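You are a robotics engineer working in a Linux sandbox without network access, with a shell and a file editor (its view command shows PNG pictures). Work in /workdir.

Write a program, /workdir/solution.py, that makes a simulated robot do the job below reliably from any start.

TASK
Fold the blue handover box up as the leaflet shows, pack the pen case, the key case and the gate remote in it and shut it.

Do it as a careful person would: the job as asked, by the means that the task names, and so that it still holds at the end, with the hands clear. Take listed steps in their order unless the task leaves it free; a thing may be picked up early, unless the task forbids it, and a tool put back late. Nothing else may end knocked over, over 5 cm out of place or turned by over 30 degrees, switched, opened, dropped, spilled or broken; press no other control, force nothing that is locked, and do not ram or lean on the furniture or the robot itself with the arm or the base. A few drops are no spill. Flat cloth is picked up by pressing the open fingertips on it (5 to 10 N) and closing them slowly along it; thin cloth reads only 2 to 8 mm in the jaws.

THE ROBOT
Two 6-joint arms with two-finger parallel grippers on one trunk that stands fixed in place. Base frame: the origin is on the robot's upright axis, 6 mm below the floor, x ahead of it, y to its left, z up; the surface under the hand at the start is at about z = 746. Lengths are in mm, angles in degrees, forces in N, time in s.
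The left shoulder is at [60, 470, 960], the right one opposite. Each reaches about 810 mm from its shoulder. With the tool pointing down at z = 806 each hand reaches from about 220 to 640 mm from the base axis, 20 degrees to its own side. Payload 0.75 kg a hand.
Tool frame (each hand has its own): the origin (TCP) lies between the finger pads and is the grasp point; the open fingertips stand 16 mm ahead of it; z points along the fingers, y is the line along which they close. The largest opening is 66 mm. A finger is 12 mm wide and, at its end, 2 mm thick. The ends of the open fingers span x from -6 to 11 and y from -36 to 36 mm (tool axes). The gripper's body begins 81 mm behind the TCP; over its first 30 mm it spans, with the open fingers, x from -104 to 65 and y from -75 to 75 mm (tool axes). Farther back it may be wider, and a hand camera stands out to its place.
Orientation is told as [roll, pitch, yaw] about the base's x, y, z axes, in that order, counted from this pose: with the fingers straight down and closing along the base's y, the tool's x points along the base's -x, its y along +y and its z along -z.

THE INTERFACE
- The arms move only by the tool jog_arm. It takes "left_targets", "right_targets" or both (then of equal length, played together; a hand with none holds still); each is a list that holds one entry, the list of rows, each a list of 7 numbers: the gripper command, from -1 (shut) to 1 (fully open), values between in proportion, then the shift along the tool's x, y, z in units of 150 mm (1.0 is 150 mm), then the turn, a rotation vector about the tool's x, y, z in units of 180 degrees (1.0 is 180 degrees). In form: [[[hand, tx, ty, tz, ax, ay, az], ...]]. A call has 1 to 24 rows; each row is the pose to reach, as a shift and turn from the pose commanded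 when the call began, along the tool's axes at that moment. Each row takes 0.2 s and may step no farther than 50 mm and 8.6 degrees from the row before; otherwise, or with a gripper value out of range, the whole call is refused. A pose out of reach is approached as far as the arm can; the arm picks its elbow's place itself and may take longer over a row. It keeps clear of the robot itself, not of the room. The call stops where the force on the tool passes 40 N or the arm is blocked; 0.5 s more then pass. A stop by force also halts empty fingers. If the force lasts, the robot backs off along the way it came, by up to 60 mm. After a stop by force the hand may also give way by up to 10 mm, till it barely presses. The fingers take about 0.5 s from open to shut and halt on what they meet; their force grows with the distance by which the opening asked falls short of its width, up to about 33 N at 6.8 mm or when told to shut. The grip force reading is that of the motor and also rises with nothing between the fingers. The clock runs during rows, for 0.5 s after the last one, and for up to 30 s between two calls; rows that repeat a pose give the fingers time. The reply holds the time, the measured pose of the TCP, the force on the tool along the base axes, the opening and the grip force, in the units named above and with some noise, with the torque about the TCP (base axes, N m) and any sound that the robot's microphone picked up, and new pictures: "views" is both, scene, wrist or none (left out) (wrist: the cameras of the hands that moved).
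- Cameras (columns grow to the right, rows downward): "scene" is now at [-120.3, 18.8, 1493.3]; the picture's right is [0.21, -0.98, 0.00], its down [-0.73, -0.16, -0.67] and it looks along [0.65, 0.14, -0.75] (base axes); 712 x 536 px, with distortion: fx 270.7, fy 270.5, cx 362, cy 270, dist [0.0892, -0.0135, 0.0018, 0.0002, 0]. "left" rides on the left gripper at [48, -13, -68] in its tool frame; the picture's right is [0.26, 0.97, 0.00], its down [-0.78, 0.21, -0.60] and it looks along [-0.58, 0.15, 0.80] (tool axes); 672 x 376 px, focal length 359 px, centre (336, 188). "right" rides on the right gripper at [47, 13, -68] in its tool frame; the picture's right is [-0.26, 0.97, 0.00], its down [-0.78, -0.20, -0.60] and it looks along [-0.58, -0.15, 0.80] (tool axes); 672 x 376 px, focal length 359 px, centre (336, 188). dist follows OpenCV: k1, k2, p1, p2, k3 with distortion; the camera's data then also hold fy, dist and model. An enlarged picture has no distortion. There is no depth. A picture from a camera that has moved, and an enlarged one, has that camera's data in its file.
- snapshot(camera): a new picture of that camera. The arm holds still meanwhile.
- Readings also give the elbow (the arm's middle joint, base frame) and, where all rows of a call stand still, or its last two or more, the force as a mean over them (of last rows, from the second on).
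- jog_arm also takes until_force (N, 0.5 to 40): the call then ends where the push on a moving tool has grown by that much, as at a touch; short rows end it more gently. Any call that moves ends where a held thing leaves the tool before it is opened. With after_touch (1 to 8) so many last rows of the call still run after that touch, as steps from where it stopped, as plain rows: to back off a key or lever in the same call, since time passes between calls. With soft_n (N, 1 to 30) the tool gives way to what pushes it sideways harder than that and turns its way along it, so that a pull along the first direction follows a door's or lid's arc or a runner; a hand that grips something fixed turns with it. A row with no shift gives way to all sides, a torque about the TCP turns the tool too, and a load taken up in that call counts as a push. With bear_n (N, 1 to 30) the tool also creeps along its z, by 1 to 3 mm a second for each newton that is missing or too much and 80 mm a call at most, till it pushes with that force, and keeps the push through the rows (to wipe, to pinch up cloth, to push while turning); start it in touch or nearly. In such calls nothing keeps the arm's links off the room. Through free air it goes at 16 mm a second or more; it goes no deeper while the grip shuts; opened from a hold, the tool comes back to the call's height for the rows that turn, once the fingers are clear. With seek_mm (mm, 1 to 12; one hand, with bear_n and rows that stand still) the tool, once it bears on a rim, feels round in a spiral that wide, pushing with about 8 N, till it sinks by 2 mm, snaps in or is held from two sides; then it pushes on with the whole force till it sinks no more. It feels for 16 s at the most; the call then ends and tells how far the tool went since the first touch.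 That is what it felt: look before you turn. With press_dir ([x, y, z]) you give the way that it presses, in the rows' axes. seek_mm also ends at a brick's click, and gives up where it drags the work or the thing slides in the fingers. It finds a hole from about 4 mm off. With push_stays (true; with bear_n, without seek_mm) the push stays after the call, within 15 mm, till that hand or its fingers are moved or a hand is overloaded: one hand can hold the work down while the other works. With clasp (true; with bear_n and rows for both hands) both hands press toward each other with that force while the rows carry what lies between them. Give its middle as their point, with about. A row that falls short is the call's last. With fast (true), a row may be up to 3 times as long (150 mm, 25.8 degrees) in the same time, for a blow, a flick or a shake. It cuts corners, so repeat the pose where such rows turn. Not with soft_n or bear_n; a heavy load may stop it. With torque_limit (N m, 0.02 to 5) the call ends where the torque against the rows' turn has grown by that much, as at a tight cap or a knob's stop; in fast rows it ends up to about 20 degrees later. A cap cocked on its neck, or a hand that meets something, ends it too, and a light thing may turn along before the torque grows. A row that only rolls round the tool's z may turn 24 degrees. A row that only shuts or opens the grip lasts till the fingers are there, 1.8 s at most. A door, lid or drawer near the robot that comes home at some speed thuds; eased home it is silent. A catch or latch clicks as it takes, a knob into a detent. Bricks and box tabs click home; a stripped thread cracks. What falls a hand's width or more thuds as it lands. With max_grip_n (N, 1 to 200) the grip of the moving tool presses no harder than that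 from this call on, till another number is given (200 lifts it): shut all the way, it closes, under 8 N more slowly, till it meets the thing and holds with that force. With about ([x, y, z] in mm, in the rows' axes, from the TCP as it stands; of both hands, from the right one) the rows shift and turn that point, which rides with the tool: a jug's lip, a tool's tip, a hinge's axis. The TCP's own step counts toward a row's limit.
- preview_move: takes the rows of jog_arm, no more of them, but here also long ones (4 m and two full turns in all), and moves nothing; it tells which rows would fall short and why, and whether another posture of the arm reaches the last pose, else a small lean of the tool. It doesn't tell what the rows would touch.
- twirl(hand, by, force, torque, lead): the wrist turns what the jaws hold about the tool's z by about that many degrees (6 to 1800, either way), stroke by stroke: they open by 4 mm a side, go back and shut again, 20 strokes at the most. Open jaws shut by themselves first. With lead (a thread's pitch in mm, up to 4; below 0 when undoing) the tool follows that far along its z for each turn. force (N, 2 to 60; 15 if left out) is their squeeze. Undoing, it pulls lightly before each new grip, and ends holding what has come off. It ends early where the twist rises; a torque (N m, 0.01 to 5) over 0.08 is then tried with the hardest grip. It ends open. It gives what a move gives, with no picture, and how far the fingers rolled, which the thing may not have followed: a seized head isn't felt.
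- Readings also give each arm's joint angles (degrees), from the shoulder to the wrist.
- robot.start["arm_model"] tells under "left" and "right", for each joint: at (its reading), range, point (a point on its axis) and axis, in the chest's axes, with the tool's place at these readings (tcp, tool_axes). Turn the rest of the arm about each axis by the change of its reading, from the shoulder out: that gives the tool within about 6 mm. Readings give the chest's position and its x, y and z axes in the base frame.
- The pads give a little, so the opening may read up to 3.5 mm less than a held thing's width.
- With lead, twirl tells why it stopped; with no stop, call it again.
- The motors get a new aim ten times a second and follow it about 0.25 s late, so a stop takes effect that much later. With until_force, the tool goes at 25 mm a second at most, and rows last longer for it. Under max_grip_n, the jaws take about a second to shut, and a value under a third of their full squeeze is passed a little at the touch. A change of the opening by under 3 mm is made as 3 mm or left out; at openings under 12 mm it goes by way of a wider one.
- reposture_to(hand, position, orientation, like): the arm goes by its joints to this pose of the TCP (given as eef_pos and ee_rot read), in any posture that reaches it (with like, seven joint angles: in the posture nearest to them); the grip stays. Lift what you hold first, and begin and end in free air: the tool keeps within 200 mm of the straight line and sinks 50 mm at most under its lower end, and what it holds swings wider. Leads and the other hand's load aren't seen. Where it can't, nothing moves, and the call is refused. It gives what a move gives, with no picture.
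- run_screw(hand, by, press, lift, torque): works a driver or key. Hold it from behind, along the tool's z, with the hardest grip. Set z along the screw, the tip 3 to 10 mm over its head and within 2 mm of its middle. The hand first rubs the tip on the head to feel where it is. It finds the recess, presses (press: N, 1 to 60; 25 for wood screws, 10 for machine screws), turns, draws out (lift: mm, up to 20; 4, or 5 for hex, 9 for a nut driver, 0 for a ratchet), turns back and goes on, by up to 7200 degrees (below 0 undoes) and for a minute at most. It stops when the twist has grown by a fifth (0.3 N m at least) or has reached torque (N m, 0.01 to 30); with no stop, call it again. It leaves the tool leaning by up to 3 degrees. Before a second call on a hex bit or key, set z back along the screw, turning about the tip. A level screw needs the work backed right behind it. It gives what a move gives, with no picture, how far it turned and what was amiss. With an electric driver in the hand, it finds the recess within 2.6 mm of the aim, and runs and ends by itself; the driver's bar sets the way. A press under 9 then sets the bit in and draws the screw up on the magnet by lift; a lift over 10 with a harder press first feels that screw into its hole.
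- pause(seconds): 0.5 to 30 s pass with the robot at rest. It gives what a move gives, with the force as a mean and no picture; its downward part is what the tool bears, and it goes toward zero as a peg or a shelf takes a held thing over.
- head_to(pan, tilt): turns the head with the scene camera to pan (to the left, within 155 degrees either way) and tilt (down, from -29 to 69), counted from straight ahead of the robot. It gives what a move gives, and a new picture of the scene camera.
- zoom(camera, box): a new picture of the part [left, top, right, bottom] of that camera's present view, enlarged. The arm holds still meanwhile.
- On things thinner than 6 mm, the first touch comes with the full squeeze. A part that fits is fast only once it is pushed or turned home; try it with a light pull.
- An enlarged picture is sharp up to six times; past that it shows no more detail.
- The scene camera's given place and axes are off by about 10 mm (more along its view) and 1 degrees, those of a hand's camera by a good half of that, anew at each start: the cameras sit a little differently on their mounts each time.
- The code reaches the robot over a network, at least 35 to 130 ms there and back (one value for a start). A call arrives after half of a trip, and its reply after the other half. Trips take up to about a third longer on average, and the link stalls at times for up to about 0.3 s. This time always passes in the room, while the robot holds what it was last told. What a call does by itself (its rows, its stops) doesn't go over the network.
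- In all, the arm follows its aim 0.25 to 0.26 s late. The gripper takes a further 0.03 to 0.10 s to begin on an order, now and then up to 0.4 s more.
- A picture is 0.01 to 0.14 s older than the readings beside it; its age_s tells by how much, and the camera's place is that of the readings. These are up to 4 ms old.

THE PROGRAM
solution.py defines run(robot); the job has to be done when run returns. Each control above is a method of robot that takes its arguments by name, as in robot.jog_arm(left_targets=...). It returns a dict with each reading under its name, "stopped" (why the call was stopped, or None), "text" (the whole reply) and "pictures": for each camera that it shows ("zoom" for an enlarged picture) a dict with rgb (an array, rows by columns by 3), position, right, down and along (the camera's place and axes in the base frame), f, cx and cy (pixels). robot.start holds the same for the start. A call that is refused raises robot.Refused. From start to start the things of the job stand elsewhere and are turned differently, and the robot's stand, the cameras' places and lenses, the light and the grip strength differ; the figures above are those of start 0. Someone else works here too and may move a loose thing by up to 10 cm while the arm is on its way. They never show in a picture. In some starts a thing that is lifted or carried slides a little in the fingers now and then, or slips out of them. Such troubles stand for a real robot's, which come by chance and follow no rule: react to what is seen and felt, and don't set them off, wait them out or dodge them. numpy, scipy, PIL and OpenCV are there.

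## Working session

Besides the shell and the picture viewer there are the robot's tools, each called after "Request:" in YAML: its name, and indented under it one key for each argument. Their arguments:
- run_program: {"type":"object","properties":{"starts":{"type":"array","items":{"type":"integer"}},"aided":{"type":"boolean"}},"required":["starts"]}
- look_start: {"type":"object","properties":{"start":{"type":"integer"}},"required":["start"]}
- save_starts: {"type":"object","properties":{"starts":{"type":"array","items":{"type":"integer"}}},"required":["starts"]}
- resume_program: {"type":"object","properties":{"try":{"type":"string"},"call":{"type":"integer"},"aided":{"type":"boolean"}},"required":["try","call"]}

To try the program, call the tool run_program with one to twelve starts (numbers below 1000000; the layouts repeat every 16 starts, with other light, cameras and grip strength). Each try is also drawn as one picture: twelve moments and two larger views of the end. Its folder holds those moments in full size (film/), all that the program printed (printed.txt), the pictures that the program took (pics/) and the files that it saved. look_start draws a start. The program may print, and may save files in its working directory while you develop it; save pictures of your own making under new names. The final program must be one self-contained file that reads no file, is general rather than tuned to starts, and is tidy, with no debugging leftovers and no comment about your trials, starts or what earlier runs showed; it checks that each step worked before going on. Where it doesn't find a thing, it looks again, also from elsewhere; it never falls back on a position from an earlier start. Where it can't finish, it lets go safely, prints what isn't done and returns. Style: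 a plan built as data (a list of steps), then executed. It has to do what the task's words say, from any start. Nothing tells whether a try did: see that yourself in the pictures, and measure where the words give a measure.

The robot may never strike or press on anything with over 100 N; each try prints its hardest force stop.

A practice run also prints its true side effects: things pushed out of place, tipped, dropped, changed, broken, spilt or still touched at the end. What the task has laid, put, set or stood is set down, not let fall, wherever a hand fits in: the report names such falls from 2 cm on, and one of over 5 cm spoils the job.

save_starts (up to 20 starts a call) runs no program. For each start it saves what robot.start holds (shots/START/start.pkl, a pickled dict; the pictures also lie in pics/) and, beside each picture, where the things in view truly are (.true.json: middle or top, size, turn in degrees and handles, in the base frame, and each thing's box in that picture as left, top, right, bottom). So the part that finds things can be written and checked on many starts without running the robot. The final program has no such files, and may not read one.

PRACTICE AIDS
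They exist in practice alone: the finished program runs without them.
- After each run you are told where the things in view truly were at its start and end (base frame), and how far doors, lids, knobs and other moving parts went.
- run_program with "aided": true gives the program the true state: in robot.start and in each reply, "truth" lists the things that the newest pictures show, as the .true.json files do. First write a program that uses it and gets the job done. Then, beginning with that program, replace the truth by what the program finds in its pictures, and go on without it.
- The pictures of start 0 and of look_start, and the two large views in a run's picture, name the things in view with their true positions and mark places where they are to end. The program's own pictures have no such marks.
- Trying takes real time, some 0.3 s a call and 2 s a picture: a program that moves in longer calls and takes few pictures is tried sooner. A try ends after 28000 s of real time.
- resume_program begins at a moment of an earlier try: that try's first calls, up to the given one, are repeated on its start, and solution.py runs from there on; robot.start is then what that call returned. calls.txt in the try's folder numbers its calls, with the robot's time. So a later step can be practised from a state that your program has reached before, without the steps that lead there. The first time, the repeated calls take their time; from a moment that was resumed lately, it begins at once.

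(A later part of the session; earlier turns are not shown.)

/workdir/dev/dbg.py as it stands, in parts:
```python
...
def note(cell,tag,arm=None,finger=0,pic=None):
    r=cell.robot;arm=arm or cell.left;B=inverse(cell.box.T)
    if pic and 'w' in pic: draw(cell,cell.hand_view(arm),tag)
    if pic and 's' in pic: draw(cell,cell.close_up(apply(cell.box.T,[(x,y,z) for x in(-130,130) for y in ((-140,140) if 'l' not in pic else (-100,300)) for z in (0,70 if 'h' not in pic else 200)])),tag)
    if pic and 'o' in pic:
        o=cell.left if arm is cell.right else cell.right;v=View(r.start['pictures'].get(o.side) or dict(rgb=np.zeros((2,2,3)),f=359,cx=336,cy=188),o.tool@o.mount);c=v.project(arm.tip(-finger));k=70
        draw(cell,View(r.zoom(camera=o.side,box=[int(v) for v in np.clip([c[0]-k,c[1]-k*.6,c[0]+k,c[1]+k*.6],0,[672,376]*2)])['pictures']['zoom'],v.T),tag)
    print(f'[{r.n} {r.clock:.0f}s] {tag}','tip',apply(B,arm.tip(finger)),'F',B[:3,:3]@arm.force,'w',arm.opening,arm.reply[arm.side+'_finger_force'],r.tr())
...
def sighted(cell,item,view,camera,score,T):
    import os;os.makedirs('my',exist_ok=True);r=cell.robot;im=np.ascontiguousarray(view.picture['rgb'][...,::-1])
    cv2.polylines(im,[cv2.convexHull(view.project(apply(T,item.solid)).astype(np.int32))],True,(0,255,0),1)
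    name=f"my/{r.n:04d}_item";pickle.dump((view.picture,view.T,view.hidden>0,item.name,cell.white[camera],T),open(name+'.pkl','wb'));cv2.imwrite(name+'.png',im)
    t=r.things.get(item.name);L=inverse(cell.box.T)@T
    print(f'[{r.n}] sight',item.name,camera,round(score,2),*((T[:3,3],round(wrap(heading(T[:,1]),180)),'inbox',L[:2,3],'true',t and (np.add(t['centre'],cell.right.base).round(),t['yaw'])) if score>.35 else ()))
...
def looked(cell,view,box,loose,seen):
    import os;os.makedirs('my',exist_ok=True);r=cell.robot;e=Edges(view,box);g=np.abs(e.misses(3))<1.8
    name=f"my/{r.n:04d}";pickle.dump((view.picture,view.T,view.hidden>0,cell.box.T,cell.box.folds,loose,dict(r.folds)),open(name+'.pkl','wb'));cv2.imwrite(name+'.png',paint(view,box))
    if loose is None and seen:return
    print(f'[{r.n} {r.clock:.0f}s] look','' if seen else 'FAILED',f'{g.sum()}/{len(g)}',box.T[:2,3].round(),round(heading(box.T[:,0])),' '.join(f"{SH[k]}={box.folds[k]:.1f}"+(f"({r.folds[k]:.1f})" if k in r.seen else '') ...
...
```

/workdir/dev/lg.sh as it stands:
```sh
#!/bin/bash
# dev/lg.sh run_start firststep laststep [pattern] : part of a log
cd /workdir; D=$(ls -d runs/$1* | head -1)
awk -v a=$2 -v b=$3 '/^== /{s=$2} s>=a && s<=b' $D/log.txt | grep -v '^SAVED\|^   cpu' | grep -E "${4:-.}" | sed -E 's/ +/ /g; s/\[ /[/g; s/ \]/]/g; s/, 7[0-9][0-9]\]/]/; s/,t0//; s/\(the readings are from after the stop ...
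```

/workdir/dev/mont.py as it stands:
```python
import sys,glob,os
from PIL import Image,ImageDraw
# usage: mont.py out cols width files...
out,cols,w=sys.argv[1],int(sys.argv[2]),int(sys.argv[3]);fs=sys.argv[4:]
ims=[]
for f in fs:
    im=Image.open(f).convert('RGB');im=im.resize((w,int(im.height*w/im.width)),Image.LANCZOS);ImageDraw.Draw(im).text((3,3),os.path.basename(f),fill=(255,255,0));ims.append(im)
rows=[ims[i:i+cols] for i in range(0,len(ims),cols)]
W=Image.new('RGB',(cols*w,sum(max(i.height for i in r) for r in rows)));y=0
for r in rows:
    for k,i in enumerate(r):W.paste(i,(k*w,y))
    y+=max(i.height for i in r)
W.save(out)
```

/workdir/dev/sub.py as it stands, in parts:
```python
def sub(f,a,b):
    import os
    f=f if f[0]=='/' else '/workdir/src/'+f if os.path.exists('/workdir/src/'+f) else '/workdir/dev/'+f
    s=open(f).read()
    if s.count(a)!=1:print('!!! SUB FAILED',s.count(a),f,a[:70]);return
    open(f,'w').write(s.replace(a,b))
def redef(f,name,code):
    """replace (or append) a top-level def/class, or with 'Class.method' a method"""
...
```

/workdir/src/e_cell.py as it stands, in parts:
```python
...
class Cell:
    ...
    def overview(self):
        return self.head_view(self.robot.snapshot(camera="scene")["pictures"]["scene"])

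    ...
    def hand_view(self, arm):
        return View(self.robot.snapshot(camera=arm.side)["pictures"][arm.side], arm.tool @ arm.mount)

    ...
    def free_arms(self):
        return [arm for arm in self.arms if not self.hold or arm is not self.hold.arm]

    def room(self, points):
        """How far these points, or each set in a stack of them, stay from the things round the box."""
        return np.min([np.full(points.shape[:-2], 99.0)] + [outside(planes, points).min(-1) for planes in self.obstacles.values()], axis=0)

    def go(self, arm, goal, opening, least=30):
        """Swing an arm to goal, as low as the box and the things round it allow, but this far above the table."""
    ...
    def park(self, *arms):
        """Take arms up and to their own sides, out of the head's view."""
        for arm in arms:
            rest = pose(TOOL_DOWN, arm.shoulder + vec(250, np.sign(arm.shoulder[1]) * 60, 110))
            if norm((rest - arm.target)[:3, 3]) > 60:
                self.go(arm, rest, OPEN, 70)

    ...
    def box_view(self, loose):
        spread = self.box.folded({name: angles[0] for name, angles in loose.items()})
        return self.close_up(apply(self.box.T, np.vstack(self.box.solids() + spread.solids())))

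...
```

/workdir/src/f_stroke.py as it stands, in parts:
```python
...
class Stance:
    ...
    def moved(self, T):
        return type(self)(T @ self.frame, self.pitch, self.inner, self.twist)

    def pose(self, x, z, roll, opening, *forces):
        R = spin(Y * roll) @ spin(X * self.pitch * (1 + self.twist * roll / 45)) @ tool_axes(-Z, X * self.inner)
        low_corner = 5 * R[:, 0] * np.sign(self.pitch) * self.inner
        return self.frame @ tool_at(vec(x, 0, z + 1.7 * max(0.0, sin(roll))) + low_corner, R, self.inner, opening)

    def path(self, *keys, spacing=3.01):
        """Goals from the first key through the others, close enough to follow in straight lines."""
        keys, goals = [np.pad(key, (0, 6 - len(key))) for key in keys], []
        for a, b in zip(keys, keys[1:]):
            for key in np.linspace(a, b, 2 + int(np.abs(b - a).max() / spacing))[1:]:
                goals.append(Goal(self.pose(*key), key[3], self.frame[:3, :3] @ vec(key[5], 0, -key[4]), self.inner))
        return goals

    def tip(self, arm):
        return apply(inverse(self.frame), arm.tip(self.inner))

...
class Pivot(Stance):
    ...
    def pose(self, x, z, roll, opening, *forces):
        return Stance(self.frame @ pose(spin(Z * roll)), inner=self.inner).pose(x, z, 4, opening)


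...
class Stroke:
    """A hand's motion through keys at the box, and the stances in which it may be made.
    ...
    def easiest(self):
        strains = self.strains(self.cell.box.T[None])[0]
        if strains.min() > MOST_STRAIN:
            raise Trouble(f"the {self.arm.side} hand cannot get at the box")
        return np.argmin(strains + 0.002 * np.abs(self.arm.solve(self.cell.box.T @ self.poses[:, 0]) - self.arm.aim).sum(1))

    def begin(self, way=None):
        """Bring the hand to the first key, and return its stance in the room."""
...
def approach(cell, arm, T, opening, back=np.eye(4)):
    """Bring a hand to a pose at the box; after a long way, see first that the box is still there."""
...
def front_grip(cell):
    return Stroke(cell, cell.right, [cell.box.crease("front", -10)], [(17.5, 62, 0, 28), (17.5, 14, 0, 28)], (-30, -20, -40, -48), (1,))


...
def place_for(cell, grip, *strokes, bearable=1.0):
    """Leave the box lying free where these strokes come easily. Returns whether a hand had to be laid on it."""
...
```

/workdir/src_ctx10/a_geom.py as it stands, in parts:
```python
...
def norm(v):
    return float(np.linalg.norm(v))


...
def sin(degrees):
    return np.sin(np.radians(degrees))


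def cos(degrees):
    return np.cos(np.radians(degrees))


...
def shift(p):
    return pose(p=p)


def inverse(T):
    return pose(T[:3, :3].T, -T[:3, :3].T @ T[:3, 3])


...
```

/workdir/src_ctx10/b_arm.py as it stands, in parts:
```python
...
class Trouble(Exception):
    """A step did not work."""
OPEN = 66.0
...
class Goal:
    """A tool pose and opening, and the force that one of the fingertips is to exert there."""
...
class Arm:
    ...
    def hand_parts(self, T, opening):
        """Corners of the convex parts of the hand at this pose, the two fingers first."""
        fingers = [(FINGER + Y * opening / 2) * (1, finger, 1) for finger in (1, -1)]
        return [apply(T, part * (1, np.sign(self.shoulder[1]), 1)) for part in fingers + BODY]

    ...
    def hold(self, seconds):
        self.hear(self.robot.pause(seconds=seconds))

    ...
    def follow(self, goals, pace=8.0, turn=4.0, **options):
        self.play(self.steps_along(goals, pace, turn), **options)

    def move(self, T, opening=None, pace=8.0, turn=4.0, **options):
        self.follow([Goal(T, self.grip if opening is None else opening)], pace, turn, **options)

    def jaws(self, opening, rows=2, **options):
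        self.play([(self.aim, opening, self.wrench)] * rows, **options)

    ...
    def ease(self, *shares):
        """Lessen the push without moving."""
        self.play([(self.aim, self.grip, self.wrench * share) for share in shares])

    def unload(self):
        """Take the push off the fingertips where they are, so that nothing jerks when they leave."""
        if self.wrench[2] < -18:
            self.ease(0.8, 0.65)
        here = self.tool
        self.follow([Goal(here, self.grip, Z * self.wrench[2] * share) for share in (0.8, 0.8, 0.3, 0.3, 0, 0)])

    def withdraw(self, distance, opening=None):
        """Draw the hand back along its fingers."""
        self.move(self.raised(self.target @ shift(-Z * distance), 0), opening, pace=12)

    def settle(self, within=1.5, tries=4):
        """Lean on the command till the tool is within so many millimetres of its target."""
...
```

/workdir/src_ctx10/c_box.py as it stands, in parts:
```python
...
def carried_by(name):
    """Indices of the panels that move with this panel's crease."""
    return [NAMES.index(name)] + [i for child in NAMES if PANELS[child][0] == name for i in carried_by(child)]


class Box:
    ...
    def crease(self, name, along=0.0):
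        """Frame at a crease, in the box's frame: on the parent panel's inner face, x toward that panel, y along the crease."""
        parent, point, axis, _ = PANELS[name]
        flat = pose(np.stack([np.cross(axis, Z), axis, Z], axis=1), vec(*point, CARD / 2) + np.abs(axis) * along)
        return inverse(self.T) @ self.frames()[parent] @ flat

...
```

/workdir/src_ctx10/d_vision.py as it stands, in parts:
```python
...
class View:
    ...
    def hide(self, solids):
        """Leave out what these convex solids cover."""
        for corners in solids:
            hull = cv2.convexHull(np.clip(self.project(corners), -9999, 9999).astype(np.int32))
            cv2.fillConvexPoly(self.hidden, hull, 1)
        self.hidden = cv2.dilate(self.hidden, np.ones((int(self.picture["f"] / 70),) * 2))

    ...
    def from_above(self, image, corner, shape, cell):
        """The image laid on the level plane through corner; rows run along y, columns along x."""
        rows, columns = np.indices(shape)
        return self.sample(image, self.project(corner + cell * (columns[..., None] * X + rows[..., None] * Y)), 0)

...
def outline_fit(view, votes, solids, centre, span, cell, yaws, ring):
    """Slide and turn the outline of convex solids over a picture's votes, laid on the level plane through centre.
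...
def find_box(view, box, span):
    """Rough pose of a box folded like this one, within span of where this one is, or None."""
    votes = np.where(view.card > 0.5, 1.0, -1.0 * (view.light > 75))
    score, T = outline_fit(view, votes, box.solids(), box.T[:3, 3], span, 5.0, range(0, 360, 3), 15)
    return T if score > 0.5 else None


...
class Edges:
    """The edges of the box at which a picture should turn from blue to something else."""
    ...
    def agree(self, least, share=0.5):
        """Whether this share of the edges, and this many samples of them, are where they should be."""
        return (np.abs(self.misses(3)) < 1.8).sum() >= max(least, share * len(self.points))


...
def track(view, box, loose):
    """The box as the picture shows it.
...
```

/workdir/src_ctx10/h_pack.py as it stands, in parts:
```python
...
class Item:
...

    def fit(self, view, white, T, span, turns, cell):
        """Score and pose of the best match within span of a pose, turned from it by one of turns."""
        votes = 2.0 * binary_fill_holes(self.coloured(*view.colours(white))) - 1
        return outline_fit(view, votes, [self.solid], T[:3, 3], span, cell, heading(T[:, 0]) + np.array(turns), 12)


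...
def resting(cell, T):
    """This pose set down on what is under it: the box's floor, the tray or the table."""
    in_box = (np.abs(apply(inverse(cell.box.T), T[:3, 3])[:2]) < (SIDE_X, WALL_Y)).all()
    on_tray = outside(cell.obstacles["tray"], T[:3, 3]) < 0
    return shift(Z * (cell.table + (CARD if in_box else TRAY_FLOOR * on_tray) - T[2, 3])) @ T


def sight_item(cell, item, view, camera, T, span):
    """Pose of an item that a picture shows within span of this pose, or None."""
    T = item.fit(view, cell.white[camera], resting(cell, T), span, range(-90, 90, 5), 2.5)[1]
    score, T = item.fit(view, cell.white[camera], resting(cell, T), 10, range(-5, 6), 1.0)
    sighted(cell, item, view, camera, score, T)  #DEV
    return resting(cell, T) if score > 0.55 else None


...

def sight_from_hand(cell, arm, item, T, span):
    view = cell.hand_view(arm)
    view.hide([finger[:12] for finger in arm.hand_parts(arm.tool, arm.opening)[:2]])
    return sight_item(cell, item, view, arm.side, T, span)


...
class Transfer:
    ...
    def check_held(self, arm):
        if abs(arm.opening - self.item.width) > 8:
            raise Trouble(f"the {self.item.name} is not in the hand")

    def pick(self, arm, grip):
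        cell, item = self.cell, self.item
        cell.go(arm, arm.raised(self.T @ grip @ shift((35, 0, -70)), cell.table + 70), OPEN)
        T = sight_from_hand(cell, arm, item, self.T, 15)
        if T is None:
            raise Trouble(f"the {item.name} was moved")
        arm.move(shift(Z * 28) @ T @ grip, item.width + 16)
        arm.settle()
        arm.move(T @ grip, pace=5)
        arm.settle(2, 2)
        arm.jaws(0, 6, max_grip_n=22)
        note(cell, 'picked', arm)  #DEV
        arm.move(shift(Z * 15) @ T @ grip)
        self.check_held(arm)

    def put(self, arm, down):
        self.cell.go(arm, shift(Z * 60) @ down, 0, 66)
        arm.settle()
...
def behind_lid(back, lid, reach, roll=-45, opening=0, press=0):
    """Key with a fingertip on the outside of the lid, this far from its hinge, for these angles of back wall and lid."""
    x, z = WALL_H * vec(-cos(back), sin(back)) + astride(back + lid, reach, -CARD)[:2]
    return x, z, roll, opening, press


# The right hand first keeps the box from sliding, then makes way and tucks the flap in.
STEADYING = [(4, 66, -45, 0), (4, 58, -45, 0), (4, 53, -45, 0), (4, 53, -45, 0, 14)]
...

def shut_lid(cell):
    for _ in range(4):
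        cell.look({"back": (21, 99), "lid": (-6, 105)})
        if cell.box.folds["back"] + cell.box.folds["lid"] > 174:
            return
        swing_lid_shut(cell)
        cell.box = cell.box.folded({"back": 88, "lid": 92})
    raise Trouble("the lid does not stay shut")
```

```bash
cd /workdir; dev/lg.sh 086_start0 18 25 | grep -v "stroke \|plan [01]\." | cut -c1-150 | head -90
```

```text
== 18 fold in the lid's left wing
[512] look 471/513 [404. 101.] 18 B=34.9 flap=1.8(1.4) LW=0.3
[515] look 454/486 [404. 102.] -2 
[519] clamp tip [-120.3 214.5 100.1] F [-1.6 2.3 0.2] w 1.7 33.4 L=89.0 R=89.0 LF=89.6 RF=89.6 LB=87.4 RB~88.5 F=89.7 T=85.7 I=94.8 B~36.2 flap=1.4
[522] turned tip [-62. 205.8 112.3] F [-5.3 2. 0.7] w 2.3 32.8 lid=-4.6 flap=-19.3 LW=147.5
[526] look 512/580 [406. 102.] -2 B=34.5 flap=-6.2(-8.0) LW=89.7(87.5)
== 19 fold in the lid's right wing
[527] look 529/585 [406. 102.] -2 B=37.2 flap=-11.5(-8.0) RW=-3.3
[530] look 541/597 [406. 101.] 7 
[536] clamp tip [121.6 217.7 95.7] F [-1.6 -0.2 1.4] w 1.7 33.0 lid=-1.4 RW=-3.0
[539] turned tip [60.8 209.6 108.1] F [0.4 -0.6 2.1] w 2.0 33.3 flap=-19.1 RW=149.0
[543] look 550/598 [406. 101.] 7 B=35.1 flap=-10.5(-8.0) RW=90.1(88.4)
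== 20 fold in the lid's flap
[544] look 554/598 [406. 101.] 7 B=35.0 flap=-10.6(-8.0)
[548] look 551/601 [406. 101.] 7 T=90.0(84.7)
[554] clamp tip [-0.5 261.8 117.9] F [0.3 0.3 1.6] w 1.7 33.2 T=84.7 B=34.7 flap=-9.2
[557] turned tip [-0.5 229.4 123.7] F [-3.1 3.7 -0.3] w 1.7 33.4 B=32.6 lid=1.4 flap=106.7
[561] look 602/685 [406. 100.] 7 T=90.0(84.7) B=32.6(33.7) flap=61.6(62.4)
== 21 pack the pen case
[563] look 624/705 [406. 100.] 7 
[564] sight pen case scene -0.06
[565] sight pen case scene 0.94 [533. -163.9 758.2] -82 inbox [92.1 -277.5] true (array([532., -159., 768.]), -81.0)
 plan 2.1 [421. 40.] 27 [0.0, 1.3]
[576] clamp tip [-5.8 -75.3 17.3] F [-0.9 -1.4 2.7] w 8.2 33.8 
[581] look 575/617 [422. 41.] 27 T=90.0(84.6)
[584] look 622/690 [422. 40.] 27 
[585] sight pen case scene -0.06
[586] sight pen case scene 0.94 [533. -163.9 758.2] -82 inbox [4.2 -232.5] true (array([532., -159., 768.]), -81.0)
 transfer 27 1 1.5 right 0
[588] sight pen case right 0.8 [530.5 -161.9 758.2] -82 inbox [2.9 -229.6] true (array([532., -159., 768.]), -81.0)
[593] picked tip [4.2 -224.5 10.2] F [2.5 -0.1 3.5] w 34.6 19.3 
[602] put tip [3.5 29.1 9.1] F [-3. -1.8 2.] w 34.6 19.1 
[607] look 609/690 [422. 40.] 27 
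[608] sight pen case scene 0.86 [410. 64.4 756.2] 27 inbox [0.4 26.8] true (array([407., 67., 766.]), -152.0)
== 22 pack the key case
[609] look 610/690 [422. 40.] 27 
[610] sight key case scene 0.13
[611] sight key case scene 0.94 [402.5 -152.4 758.2] -78 inbox [-106.3 -162.1] true (array([402., -149., 768.]), -78.0)
 transfer 14 1 0.4 right 0
[613] sight key case right 0.96 [400. -150.9 758.2] -79 inbox [-107.8 -159.6] true (array([402., -149., 768.]), -78.0)
[617] picked tip [-105.2 -154.7 11.3] F [1.1 -0.5 4.] w 37.3 19.6 
[626] put tip [-34.9 -24.6 9.5] F [0.7 0.2 1.1] w 37.3 19.8 
[631] look 599/692 [423. 38.] 28 
[632] sight key case scene 0.86 [400.6 -2.2 756.2] 28 inbox [-38.3 -24.9] true (array([398., 0., 766.]), -152.0)
== 23 pack the gate remote
[633] look 599/692 [423. 38.] 28 
[634] sight gate remote scene 0.2
[635] sight gate remote scene 0.94 [470.5 -190.4 758.2] 89 inbox [-65.5 -223.8] true (array([471., -186., 767.]), -90.0)
 transfer -40 1 1.9 right 0
[638] sight gate remote right 0.66 [469. -177.9 758.2] 89 inbox [-60.9 -212.1] true (array([471., -186., 767.]), -90.0)
[641] picked tip [-58.9 -209. 12.] F [-5.2 0.3 2.2] w 0.0 8.9 
While trying to pack the gate remote: the gate remote is not in the hand
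[643] trouble tip [129. 487.6 300.] F [2.9 -1.3 0.8] w 65.7 0.0 
[650] look 599/692 [423. 38.] 28 
[651] sight gate remote scene 0.2
[652] sight gate remote scene 0.94 [415.5 -151.4 758.2] 88 inbox [-95.5 -163.4] true (array([416., -148., 767.]), -91.0)
 transfer -40 1 1.9 right 0
[655] sight gate remote right 0.65 [413. -152.9 758.2] 90 inbox [-98.5 -163.6] true (array([416., -148., 767.]), -91.0)
[659] picked tip [-94.5 -159.7 13.1] F [-1.8 -0.4 1.2] w 35.0 18.5 
[666] put tip [45.9 -25.7 11.7] F [-0.3 -0.8 2.6] w 35.0 19.6 
[671] look 598/692 [424. 34.] 28 
[672] sight gate remote scene 0.82 [477.8 32.5 756.2] 25 inbox [46.3 -26.8] true (array([475., 36., 765.]), -152.0)
== 24 see that all three lie in the box
[673] look 599/692 [424. 34.] 28 
[674] sight pen case scene 0.86 [410.7 59. 756.2] 28 inbox [0.1 28.4] true (array([409., 62., 766.]), -151.0)
[675] look 597/692 [424. 34.] 28 
[676] sight key case scene 0.87 [402.7 -5. 756.2] 27 inbox [-37.5 -24.] true (array([400., -3., 766.]), -152.0)
[677] look 598/692 [424. 34.] 28 
[678] sight gate remote scene 0.81 [477.7 32.5 756.2] 23 inbox [46.3 -26.8] true (array([475., 36., 765.]), -152.0)
== 25 shut the lid
[679] look 596/691 [424. 34.] 28 B=31.6 lid=1.2(-0.8)
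[695] raised tip [-3.8 -1.5 114.7] F [-1. 4.6 0.3] w 0.0 25.7 B=90.5 lid=50.2
[704] spanned tip [-4. 32.2 75.4] F [-1.1 4.3 3.4] w 66.0 0.0 LB=90.0 RB=90.0 lid=54.2
[706] pushed tip [-1.4 -37.9 88.4] F [-7.6 -4.5 -1.] w 0.0 1.7 lid=43.9 flap=139.0
[713] tucked tip [-3.6 25. 66.4] F [0.5 1.2 5.1] w 66.0 0.0 lid=67.4 flap=85.1
[715] pressed tip [-2.5 24.9 55.5] F [0.5 -3.6 24.1] w 66.0 0.2 B=87.2 lid=89.2 flap=29.6
[721] look 359/479 [440. 11.] 23 B=51.3 lid=54.7
[735] raised tip [2.3 -19.1 176.6] F [-6. 16.3 29.5] w 0.0 25.6 box[446, 21],24,t15 LB~87.4 RB~88.3 B~81.6 lid=58.9 flap=61.5 LW=86.6 RW=86.9
[744] spanned tip [1. 33.1 73.6] F [-1.6 5.1 0.8] w 66.0 0.1 LB=89.4 RB=89.4 B=82.8 lid=62.9 LW=89.8 RW~91.4
[746] pushed tip [-5.2 -36.6 88.7] F [-3.8 -3.7 -0.5] w 0.0 22.1 B=88.1 lid=49.3 flap=146.0 RW=89.7
[753] tucked tip [1. 26. 66.5] F [-0.8 2.7 3.2] w 66.0 0.0 B=85.0 lid=71.9 flap=88.5
[755] pressed tip [1.6 23.2 62.6] F [-1.3 2.4 31.3] w 66.0 0.1 B=88.2 lid=74.8 flap=91.0
[762] look 245/344 [454. -14.] 17 B=86.8 lid=77.3
[771] look FAILED 131/277 [455. -15.] 17 T=90.0(84.6) flap=61.7(88.0)
While trying to shut the lid: the box was moved
[772] trouble tip [-2.5 -70.5 146.] F [-2.9 4.4 0.9] w 0.0 25.2 box[458, -1],18,t2 L~91.5 R=91.5 B~85.9 lid=76.7 flap=88.0
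[784] look 195/301 [453. -15.] 17 B=86.7 lid=76.3
[795] raised tip [1.4 -2.1 111.4] F [-4.2 6.7 0.2] w 0.0 24.2 lid=75.6
[801] spanned tip [-0.3 30.9 73.4] F [4.2 -6.8 -2.7] w 65.7 0.0 
[803] pushed tip [-1.3 -49.2 91.7] F [-8.2 -7.7 2.6] w 0.3 0.0 lid=74.4 flap=119.0
```

View /workdir/runs/086_start0/film.png

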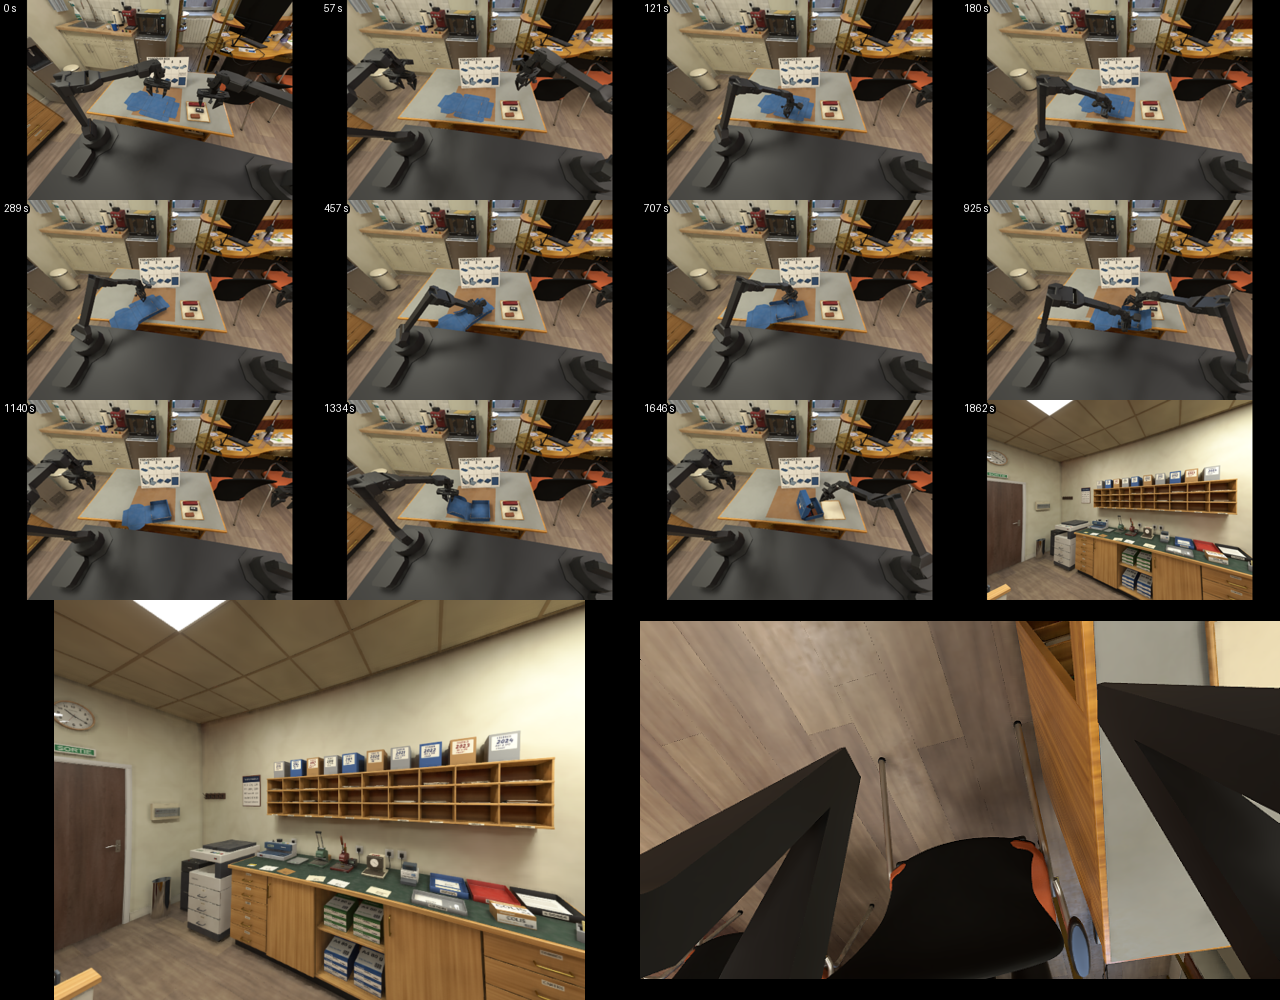

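```bash
cd /workdir && BOX=1 dev/lg.sh 086_start0 25 25 | sed -n '2,10p' | cut -c1-150; grep SAVED runs/086_start0/log.txt | tr '\n' ' '; grep TXT runs/086_start0/log.txt | cut -c1-150; ls dev/exp_*; rm -f pics/m.png; python3 dev/mont.py pics/m.png 3 430 runs/086_start0/my/70[3-6]*.png runs/086_start0/my/0721.png runs/086_start0/my/0762.png runs/086_start0/my/0638_item.png runs/086_start0/my/0655_item.png; grep -v TXT runs/079*/log.txt | cut -c1-150 | tail -16; sed -n '/^@experiment/,$p' runs/079*/solution.py
```

```text
[679] look 596/691 [424. 34.] 28 B=31.6 lid=1.2(-0.8)
 stroke right -10 1 0 0.2
 stroke left -10 -1 0 0.2
[695] raised tip [-3.8 -1.5 114.7] F [-1. 4.6 0.3] w 0.0 25.7 box[434, 40],28 B=90.5 lid=50.2
[704] spanned tip [-4. 32.2 75.4] F [-1.1 4.3 3.4] w 66.0 0.0 box[440, 32],26 LB=90.0 RB=90.0 lid=54.2
[706] pushed tip [-1.4 -37.9 88.4] F [-7.6 -4.5 -1.] w 0.0 1.7 box[442, 26],24 lid=43.9 flap=139.0
[713] tucked tip [-3.6 25. 66.4] F [0.5 1.2 5.1] w 66.0 0.0 box[443, 26],24 lid=67.4 flap=85.1
[715] pressed tip [-2.5 24.9 55.5] F [0.5 -3.6 24.1] w 66.0 0.2 box[444, 24],24 B=87.2 lid=89.2 flap=29.6
[721] look 359/479 [440. 11.] 23 B=51.3 lid=54.7
SAVED 18 at call 526 SAVED 19 at call 543 SAVED 20 at call 561 SAVED 21 at call 608 SAVED 22 at call 632 SAVED 23 at call 672 SAVED 24 at call 678 SAVED 25 at call 819 dev/exp_anchor.py
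dev/exp_back.py
dev/exp_close.py
dev/exp_couple.py
dev/exp_front.py
dev/exp_lift.py
dev/exp_roll.py
dev/exp_tuck.py
dev/exp_wings.py
[723 1884s] ready tip [   0.1 -114.6   86.6] F [0.8 0.1 2.4] w 0.0 25.2 box[414, 105, 748],-4,t0 
SAVED z1 at call 723
[725 1886s] push-10 tip [ -2.8 -85.7  89. ] F [-4.8 -4.6  1.5] w 0.0 25.9 box[414, 105, 748],-4,t0 flap=63.3
[727 1888s] push5 tip [ -7.9 -66.   89.1] F [-3.9 -6.   3.5] w 0.0 25.5 box[414, 105, 748],-4,t0 B=89.0 lid=67.6 flap=93.6
[729 1890s] push18 tip [ -9.3 -50.   88.4] F [-3.3 -7.1  1.9] w 0.0 25.7 box[416, 116, 748],-4,t0 B=85.6 lid=75.4 flap=97.1
SAVED z2 at call 729
[732 1893s] down70 tip [-13.1 -51.9  77.4] F [ 0.5 -2.2  3.5] w 0.0 25.8 box[415, 119, 748],-4,t0 lid=79.9 flap=92.6
[735 1896s] down74 tip [-12.5 -52.8  69.5] F [ 1.6 -2.2  2.7] w 0.0 25.6 box[415, 119, 748],-4,t0 B=86.7 lid=83.7
[738 1899s] down78 tip [-12.9 -53.3  62.1] F [ 0.4 -2.   2.6] w 0.0 25.7 box[415, 120, 748],-4,t0 lid=85.9 flap=91.5
[739 1902s] free tip [-1.9 32.9 60.9] F [-3.3  3.9  1.7] w 65.7 0.2 box[414, 118, 748],-4,t0 

[742 1914s] held tip [-1.5 31.5 50.2] F [-2.3  0.6 22.3] w 66.0 1.2 box[414, 118, 748],-4,t0 B=87.7 lid=94.9 flap=84.8
SAVED z3 at call 742
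[746 1926s] off tip [ -4.9  60.4 148.7] F [ 0.3 -0.5 -3.4] w 65.7 0.0 box[405, 134, 748],-3,t0 
[748] sync box[405, 134, 748],-3,t0 
box[405, 134, 748],-3,t0 L~89.2 R=89.7 LF=89.6 RF~89.5 LB=89.5 RB=89.5 F=89.4 T=89.3 I~89.9 B=87.7 lid=94.9 flap=84.8 LW=91.3 RW=89.6
@experiment
def run(robot):
  cell=load(robot,'078_start0/state_z.pkl');a,b=cell.left,cell.right;robot.tr();sync(cell)
  sa=Stance(crease_frame(cell.box,'back',0),0,-1);Fr=crease_frame(cell.box,'front',0)
  def lid(L,r=124,roll=-45,w=0,p=0):return (r*sin(L)-1.5*cos(L),50+r*cos(L)+1.5*sin(L),roll,w,p)
  b.move(b.target@shift(-Z*60));note(cell,'gone',a,sa.inner)
  a.move(sa.pose(*lid(66,52,-28,66)[:4]),66,pace=2,turn=1);a.settle(1.5);note(cell,'V',a,sa.inner,'sh')
  Rs=[Fr[:3,:3]@spin(Y*r)@spin(X*p)@tool_axes(-Z,X)@spin(Z*y) for r in(-45,-50) for p in(0,-15,-30,15) for y in(0,30,-30,180)]
  M=[min(b.margin(tool_at(apply(Fr,(x,0,z)),R)) for x,z in((-35,80),(18,80),(14,56))) for R in Rs];print(np.array(M));R=Rs[int(np.argmax(np.minimum(M,8)))]
  P=lambda x,z:tool_at(apply(Fr,(x,0,z)),R)
  b.swing(P(-35,86),0,cell.table+110);b.settle(1.5);note(cell,'ready',b,0,'sh');save(cell,'z1')
  for x,z,f in((-10,86,2),(5,83,5),(18,80,7)):
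    b.follow([Goal(P(x,z),0,Fr[:3,0]*f)]*2,pace=4);note(cell,f'push{x}',b,0,'s')
  save(cell,'z2')
  if robot.folds['flap']<97:return
  for L,z in((70,72),(74,64),(78,58)):
    b.follow([Goal(P(16,z),0,Fr[:3,0]*7)]*2,pace=4);a.move(sa.pose(*lid(L,52,-28+(L-66)*.8,66)[:4]),66,pace=2,turn=1);note(cell,f'down{L}',b,0,'s')
  b.follow([Goal(P(5,60),0),Goal(P(-30,70),0)],pace=4);note(cell,'free',a,sa.inner)
  a.follow(sa.path(lid(78,52,-18,66),lid(90,52,-8,66),lid(90,52,-8,66,20)));print(a.reply.get('heard',''));a.hold(8);note(cell,'held',a,sa.inner,'s');save(cell,'z3')
  a.move(shift(Z*100+Y*30)@a.target,pace=3);a.hold(3);note(cell,'off',a,sa.inner,'sh');a.hold(20);sync(cell);print(robot.tr(1))
```

View /workdir/pics/m.png

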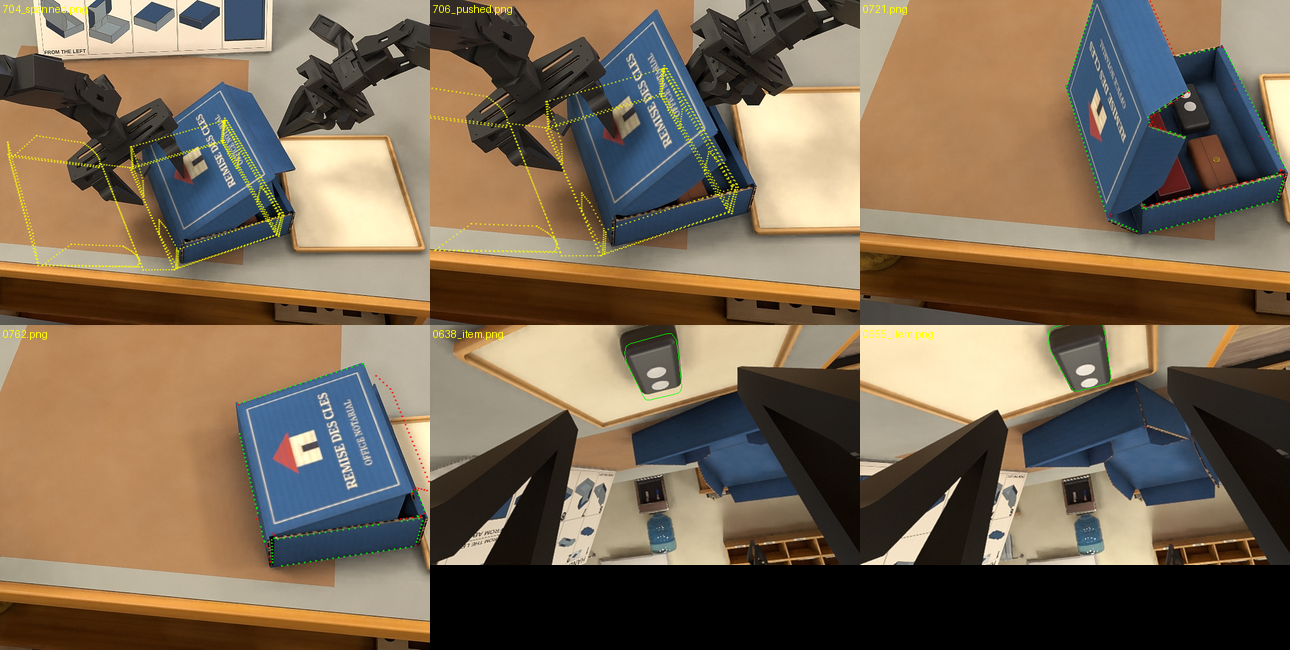

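```bash
cd /workdir && dev/lg.sh 086_start0 25 25 | tail -4 | cut -c1-200; sed -n '/^def outline_fit/,/^def /p' src/d_vision.py | head -40; sed -n '/def from_above/,/^$/p;/def sample/,/^$/p' src/d_vision.py
```

```text
[810] tucked tip [3.4 28.8 66.1] F [-1.6 4.8 3.3] w 65.7 0.0 B=87.0 lid=81.2 flap=93.2
[812] pressed tip [2.7 28.4 50.3] F [-2.4 3.1 17.9] w 66.0 0.4 lid=94.9 flap=88.3 RW=88.2
[819] look 332/436 [453. -8.] 17 B=92.3 lid=88.0
ALL DONE L~91.5 R~91.4 LF~89.6 RF~89.6 LB~89.5 RB~89.5 F~89.5 T~84.7 I~94.5 B~87.4 lid~91.6 flap~88.3 LW~88.3 RW~88.3
def outline_fit(view, votes, solids, centre, span, cell, yaws, ring):
    """Slide and turn the outline of convex solids over a picture's votes, laid on the level plane through centre.

    Returns how well the votes inside it and in a ring round it agree, from -1 to 1, and the pose."""
    def shadow(corners, yaw):
        rays = corners @ spin(Z * yaw).T - eye
        return (eye - rays * eye[2] / rays[:, 2:])[:, :2] / cell

    eye, count = view.T[:3, 3] - centre, int(span / cell)
    half = 2 + int(max(np.abs(shadow(np.vstack(solids), yaw)).max() for yaw in yaws) + ring / cell)
    votes = (votes * (1 - view.hidden)).astype(np.float32)
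    chart = view.from_above(votes, centre - cell * (half + count) * (X + Y), (2 * (half + count) + 1,) * 2, cell)
    chart, fits = cv2.GaussianBlur(chart, (0, 0), 0.7), []
    for yaw in yaws:
        shape = np.zeros((2 * half + 1,) * 2, np.float32)
        for solid in solids:
            cv2.fillConvexPoly(shape, cv2.convexHull(np.round((shadow(solid, yaw) + half) * 8).astype(np.int32)), 1, shift=3)
        pattern = 2 * shape - cv2.dilate(shape, cv2.getStructuringElement(cv2.MORPH_ELLIPSE, (1 + 2 * round(ring / cell),) * 2))
        _, score, _, place = cv2.minMaxLoc(cv2.matchTemplate(chart, pattern, cv2.TM_CCORR) / np.abs(pattern).sum())
        fits.append((score, pose(spin(Z * yaw), centre + cell * vec(place[0] - count, place[1] - count, 0))))
    return max(fits, key=lambda fit: fit[0])


def find_box(view, box, span):
    def sample(self, image, pixels, outside=np.nan):
        pixels = np.clip(pixels, -99, 9999).astype(np.float32)
        return cv2.remap(image, pixels[..., 0], pixels[..., 1], cv2.INTER_LINEAR, borderValue=outside)

    def from_above(self, image, corner, shape, cell):
        """The image laid on the level plane through corner; rows run along y, columns along x."""
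        rows, columns = np.indices(shape)
        return self.sample(image, self.project(corner + cell * (columns[..., None] * X + rows[..., None] * Y)), 0)
```

```bash
cd /workdir && python3 - <<'E'
s=open('src/h_pack.py').read()
i=s.index('# The right hand first keeps the box from sliding');j=s.index('def shut_lid')
s=s[:i]+'''def spanning(lid, press=3):
    """Key with one fingertip on the lid, which stands at this angle, and the other against the back wall."""
    return 55, 51.6 + 55 * cos(lid) / sin(lid), -32, OPEN, press


LOW_HAND = -62
STEADYING = [(8, 72, LOW_HAND, 0), (8, 58, LOW_HAND, 0), (8, 53, LOW_HAND, 0), (8, 53, LOW_HAND, 0, 18)]
SPANNING = [(53, 76, -20, 0, 3), (54, 73, -15, 0, 3), (54, 73, -15, OPEN, 3), spanning(70)]
# The push that bends the flap straight down, counted from its crease, and the room that it leaves between the hands.
PUSHING = np.array([(x, z, LOW_HAND, 0, 0, push) for x, z, push in ((-42, -14, 0), (-19, -14, 1), (-11, -20, 3), (-2, -22, 4))])
TUCKED_GAP = 143.0
HALF_SHUT = {"back": (84, 93), "lid": (45, 81)}


def span_hinge(cell, way):
    """Hold the lid nearly down with one finger and back the box with the other. Returns the stance in the room."""
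    arm, keys, lower = cell.left, SPANNING, 0.0
    cell.glance(HALF_SHUT)
    for _ in range(3):
        stance = way.moved(shift(-Z * lower) @ cell.box.T)
        arm.follow(stance.path(*keys, spacing=4))
        cell.glance(HALF_SHUT)
        note(cell, 'spanned', arm, stance.inner)  #DEV
        short = 160 - cell.box.folds["back"] - cell.box.folds["lid"]
        if short < 3:
            return stance
        keys, lower = SPANNING[-1:] * 2, lower + min(short, 6)
    raise Trouble("the lid does not come down")


def tuck_flap(cell, front, rear):
    """Push the flap in against the left hand, and take it down into the box with both hands."""
    left, right = cell.arms
    x, _, z = (inverse(front.frame) @ cell.box.T @ cell.box.crease("flap"))[:3, 3]
    keys = PUSHING + (x, max(z, 81), 0, 0, 0, 0)
    approach(cell, right, front.pose(*keys[0]), 0) if right.tip()[2] > cell.table + 150 else right.move(front.pose(*keys[0]))
    right.settle()
    right.follow(front.path(*keys))
    key = keys[-1]
    for _ in range(5):
        slack = (left.tip(-rear.inner) - right.tip()) @ cell.box.T[:3, 1] - TUCKED_GAP
        note(cell, f'pushed {slack:.1f}', right)  #DEV
        if abs(slack) < 2:
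            break
        key[0] += np.clip(1.5 * slack, -6, 8)
        right.follow(front.path(key, key), pace=3)
    for lid, key in zip((73, 76, 80), np.linspace(key, (key[0] - 5, 57, *key[2:]), 4)[1:]):
        right.follow(front.path(key, key), pace=3)
        left.follow(rear.path(spanning(lid - 3), spanning(lid), spacing=1.5))
        note(cell, 'lowered', right)  #DEV
    right.ease(0.5, 0)
    right.withdraw(45)


def swing_lid_shut(cell):
    """The right hand keeps the box from sliding while the left brings the lid over; then it tucks the flap in."""
    left, right = cell.arms
    back, lid = cell.box.folds["back"] - 14, min(60, cell.box.folds["lid"])
    # A lid that is creased already is pushed near its hinge, or the wings would jam on the back ears.
    upright = (90, lid, 124 - 1.6 * max(0, lid), -45, 0, 0)
    raising = [behind_lid(*key) for key in ((back, lid, 190), *np.linspace((back, *upright[1:]), upright, 7),
                                            *np.linspace(upright, (90, 65, 58, -20, 0, 3), 8)[1:])]
    at_lid = Stroke(cell, left, [cell.box.crease("back")], raising + SPANNING + [spanning(90)], (0, 10, -10))
    at_flap = Stroke(cell, right, [cell.box.crease("front")], STEADYING + [(-35, 85, LOW_HAND, 0)], (0, -10, 10, -20, -30))
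    place_for(cell, front_grip(cell), at_lid, at_flap)
    front, rear = at_flap.easiest(), at_lid.easiest()
    if back + cell.box.folds["lid"] < 138:
        right.follow(at_flap.begin(front).path(*STEADYING))
        note(cell, 'steadied', right)  #DEV
        left.follow(at_lid.begin(rear).path(*raising, spacing=5))
        note(cell, 'raised', left)  #DEV
        right.unload()
        right.withdraw(45)
    else:
        approach(cell, right, cell.box.T @ at_flap.poses[front, -1], 0)
        approach(cell, left, cell.box.T @ at_lid.poses[rear, len(raising)], 0)
    rear = span_hinge(cell, at_lid.stances[rear])
    tuck_flap(cell, at_flap.stances[front].moved(cell.box.T), rear)
    left.follow(rear.path(spanning(80), spanning(90), spacing=2))
    if rear.tip(left)[2] < 60:
        left.follow(rear.path(spanning(90), spanning(90, 16)))
        left.hold(10)
    note(cell, 'pressed', left, rear.inner)  #DEV
    left.unload()
    left.withdraw(60)
    cell.park(right, left)


'''+s[j:]
s=s.replace('''    approach(cell, right, front.pose(*keys[0]), 0) if right.tip()[2] > cell.table + 150 else right.move(front.pose(*keys[0]))
''','''    right.move(front.pose(*keys[0]))
''')
open('src/h_pack.py','w').write(s)
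E
bash dev/ed.sh <<'E'
redef('e_cell.py','Cell.look','''
    def glance(self, loose, least=0):
        """Fit the model of the box to a new picture. Returns whether that worked, with so much seen of each loose panel."""
        view = self.box_view(loose)
        box = track(view, self.box, loose)
        seen = Edges(view, box).agree(110) and all(Edges(view, box, carried_by(name)).agree(least, 0.3) for name in loose)
        looked(self, view, box, loose, seen)  #DEV
        if seen:
            self.box = box
        return seen

    def look(self, loose=None):
        """Bring the model of the box up to date: as things are, then with the hands away, then searching all round."""
        loose = loose or {}
        if self.glance(loose, 12):
            return
        self.park(*self.free_arms())
        if self.glance(loose):
            return
        found = find_box(self.overview(), self.box, 300)
        if found is not None:
            self.box.T = found
        if not self.glance(loose):
            raise Trouble("the box does not look as it should")
''')
sub('d_vision.py','def outline_fit(view, votes, solids, centre, span, cell, yaws, ring):','def outline_fit(view, votes, solids, centre, span, cell, yaws, ring, share=1.0):')
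sub('d_vision.py','''    Returns how well the votes inside it and in a ring round it agree, from -1 to 1, and the pose."""''','''    Returns how well the votes inside it and in a ring round it agree, from -1 to 1, and the pose.
    For a full score, this share of both has to be in view."""''')
sub('d_vision.py','''    votes = (votes * (1 - view.hidden)).astype(np.float32)
    chart = view.from_above(votes, centre - cell * (half + count) * (X + Y), (2 * (half + count) + 1,) * 2, cell)
    chart, fits = cv2.GaussianBlur(chart, (0, 0), 0.7), []
''','''    corner, size = centre - cell * (half + count) * (X + Y), (2 * (half + count) + 1,) * 2
    chart, seen = [view.from_above(np.float32(weight * (1 - view.hidden)), corner, size, cell) for weight in (votes, 1)]
    chart, fits = cv2.GaussianBlur(chart, (0, 0), 0.7), []
''')
sub('d_vision.py','''        _, score, _, place = cv2.minMaxLoc(cv2.matchTemplate(chart, pattern, cv2.TM_CCORR) / np.abs(pattern).sum())
''','''        area = share * np.abs(pattern).sum()
        if share < 1:
            area = np.maximum(area, cv2.matchTemplate(seen, np.abs(pattern), cv2.TM_CCORR))
        _, score, _, place = cv2.minMaxLoc(cv2.matchTemplate(chart, pattern, cv2.TM_CCORR) / area)
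''')
sub('h_pack.py','def fit(self, view, white, T, span, turns, cell):','def fit(self, view, white, T, span, turns, cell, share):')
sub('h_pack.py','np.array(turns), 12)','np.array(turns), 12, share)')
redef('h_pack.py','sight_item','''
def sight_item(cell, item, view, camera, T, span, share=1.0):
    """Pose of an item of which a picture shows this share within span of this pose, or None."""
    T = item.fit(view, cell.white[camera], resting(cell, T), span, range(-90, 90, 5), 2.5, share)[1]
    score, T = item.fit(view, cell.white[camera], resting(cell, T), 10, range(-5, 6), 1.0, share)
    sighted(cell, item, view, camera, score, T)  #DEV
    return resting(cell, T) if score > 0.55 else None
''')
redef('h_pack.py','sight_from_hand','''
def sight_from_hand(cell, arm, item, T, span, share=1.0):
    view = cell.hand_view(arm)
    view.hide([finger[:12] for finger in arm.hand_parts(arm.tool, arm.opening)[:2]])
    return sight_item(cell, item, view, arm.side, T, span, share)
''')
redef('h_pack.py','Transfer.pick','''
    def pick(self, arm, grip):
        cell, item = self.cell, self.item
        cell.go(arm, shift(Z * 30) @ self.T @ grip, item.width + 20, 45)
        arm.settle()
        seen = sight_from_hand(cell, arm, item, self.T, 10, 0.4)
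        miss = np.full(3, np.inf) if seen is None else (inverse(self.T) @ seen)[:3, 3]
        if norm(miss) > 14:
            raise Trouble(f"the {item.name} was moved")
        down = self.T @ shift(X * miss[0]) @ grip
        arm.follow([Goal(shift(Z * height) @ down, arm.grip) for height in (22, 0)], pace=5)
        arm.settle(2, 2)
        arm.jaws(0, 6, max_grip_n=22)
        note(cell, 'picked', arm)  #DEV
        arm.move(shift(Z * 15) @ down)
        self.check_held(arm)
''')
E
cat dev/dry.py | head -50
```

```text
# dry run of the plan with a perfect robot: python3 dev/dry.py N...
exec(open('/workdir/dev/sim.py').read())
import contextlib
servo_log=note=save=looked=sighted=lambda *a,**k:0
class Fake:
    class Refused(Exception):pass
    def __init__(s,c):s.c=c;s.n=0;s.clock=0;s.thick=2;s.rep=dict(c.robot.start);s.worst=99
    def out(s,**k):
        s.n+=1;r=dict(s.rep,stopped=None,text='');s.clock+=.6+k.get('seconds',0)
        for a in s.c.arms:
            rows=k.get(a.side+'_targets')
            if rows:
                s.clock+=.2*len(rows[0]);P=[np.eye(4)]+[small_pose(np.array(x[1:])*([150]*3+[180]*3)) for x in rows[0]]
                for A,B in zip(P,P[1:]):
                    m=pose_vector(inverse(A)@B)
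                    if norm(m[:3])>50 or norm(m[3:])>8.6:print('   ROW TOO LONG',m)
                Q=a.angles(np.array([a.command@inverse(P[-1])@p for p in P]));mg=np.minimum(Q-JOINT_LOW,JOINT_HIGH-Q).min(0)
                if np.delete(mg,4).min()<-4.5 or (JOINT_HIGH-Q)[:,4].min()<-5:print('   LIMIT',a.side,mg.round())
                if np.abs(np.diff(Q,axis=0)).max()>30:print('   JUMP',a.side,np.abs(np.diff(Q,axis=0)).max(0).round())
                rm=min(s.c.room(np.vstack(a.hand_parts(a.true_pose(q),a.grip)[2:])) for q in Q)
                if rm<5:print('   ROOM',a.side,round(rm))
            r[a.side+'_joint angles']=np.insert(a.signs*a.aim,2,0);r[a.side+'_eef_pos']=a.links(a.aim)[2][:3,3];r[a.side+'_opening']=max(a.grip,s.thick)
        return r
    jog_arm=pause=reposture_to=out
for n in map(int,sys.argv[1:]):
    c=CELL[0]=scene(n)
    with contextlib.redirect_stdout(None):map_the_table(c)
    del c.park;R=c.robot=c.left.robot=c.right.robot=Fake(c);c.park(*c.arms);c.check_box=lambda:0;seen={}
    SEQ={'side':[0,5,20,40,74,74,85],'front ear':[0,50,84],'back ear':[0,50,87],'front':[0,32,32,9,90],'top':[0,45],'inner':[0,20,135],'back':[0,42],'wing':[0,75,90],'flap':[0,62]}
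    def look(loose=None):
        for k in loose or ():
            s=SEQ.get(k if isinstance(k,str) else k[0]);i=seen[k]=seen.get(k,-1)+1
            if s and i<len(s):c.box=c.box.folded({k:s[i]})
    c.look=look
    where={it:sight_item(c,it,View(c.d['z'],c.head_pose),'scene',c.tray,100) for it in(PEN_CASE,KEY_CASE,REMOTE)}
    def sight_from_head(cell,it,T,span):return where.get(it,c.box.T@it.spot)
    def sight_from_hand(cell,arm,it,T,span):return where.pop(it)
    def clamp(arm,most=0):arm.jaws(0,4);arm.clicks=1
    print('#####',n,c.box.T[:2,3].round(),round(heading(c.box.T[:,0])),'tray',c.tray[:2,3].round())
    for i,(what,step,*args) in list(enumerate(PLAN))[4:]:
        R.thick=36 if step is pack else 2;t=time.time();buf=io.StringIO()
        with contextlib.redirect_stdout(buf):
            for k in range(2):
                try:step(c,*args);break
                except Trouble as e:print('TROUBLE',e);let_go(c)
        L=[l.strip() for l in buf.getvalue().split('\n') if l.strip() and not (l.startswith('  ear') and n!=0) and not(l.startswith('  stroke') and float(l.split()[-1])<1.5)]
        if L:print(i,step.__name__,f'{time.time()-t:.0f}s','; '.join(dict.fromkeys(L)))
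    print('calls',R.n,'clock',round(R.clock))
```

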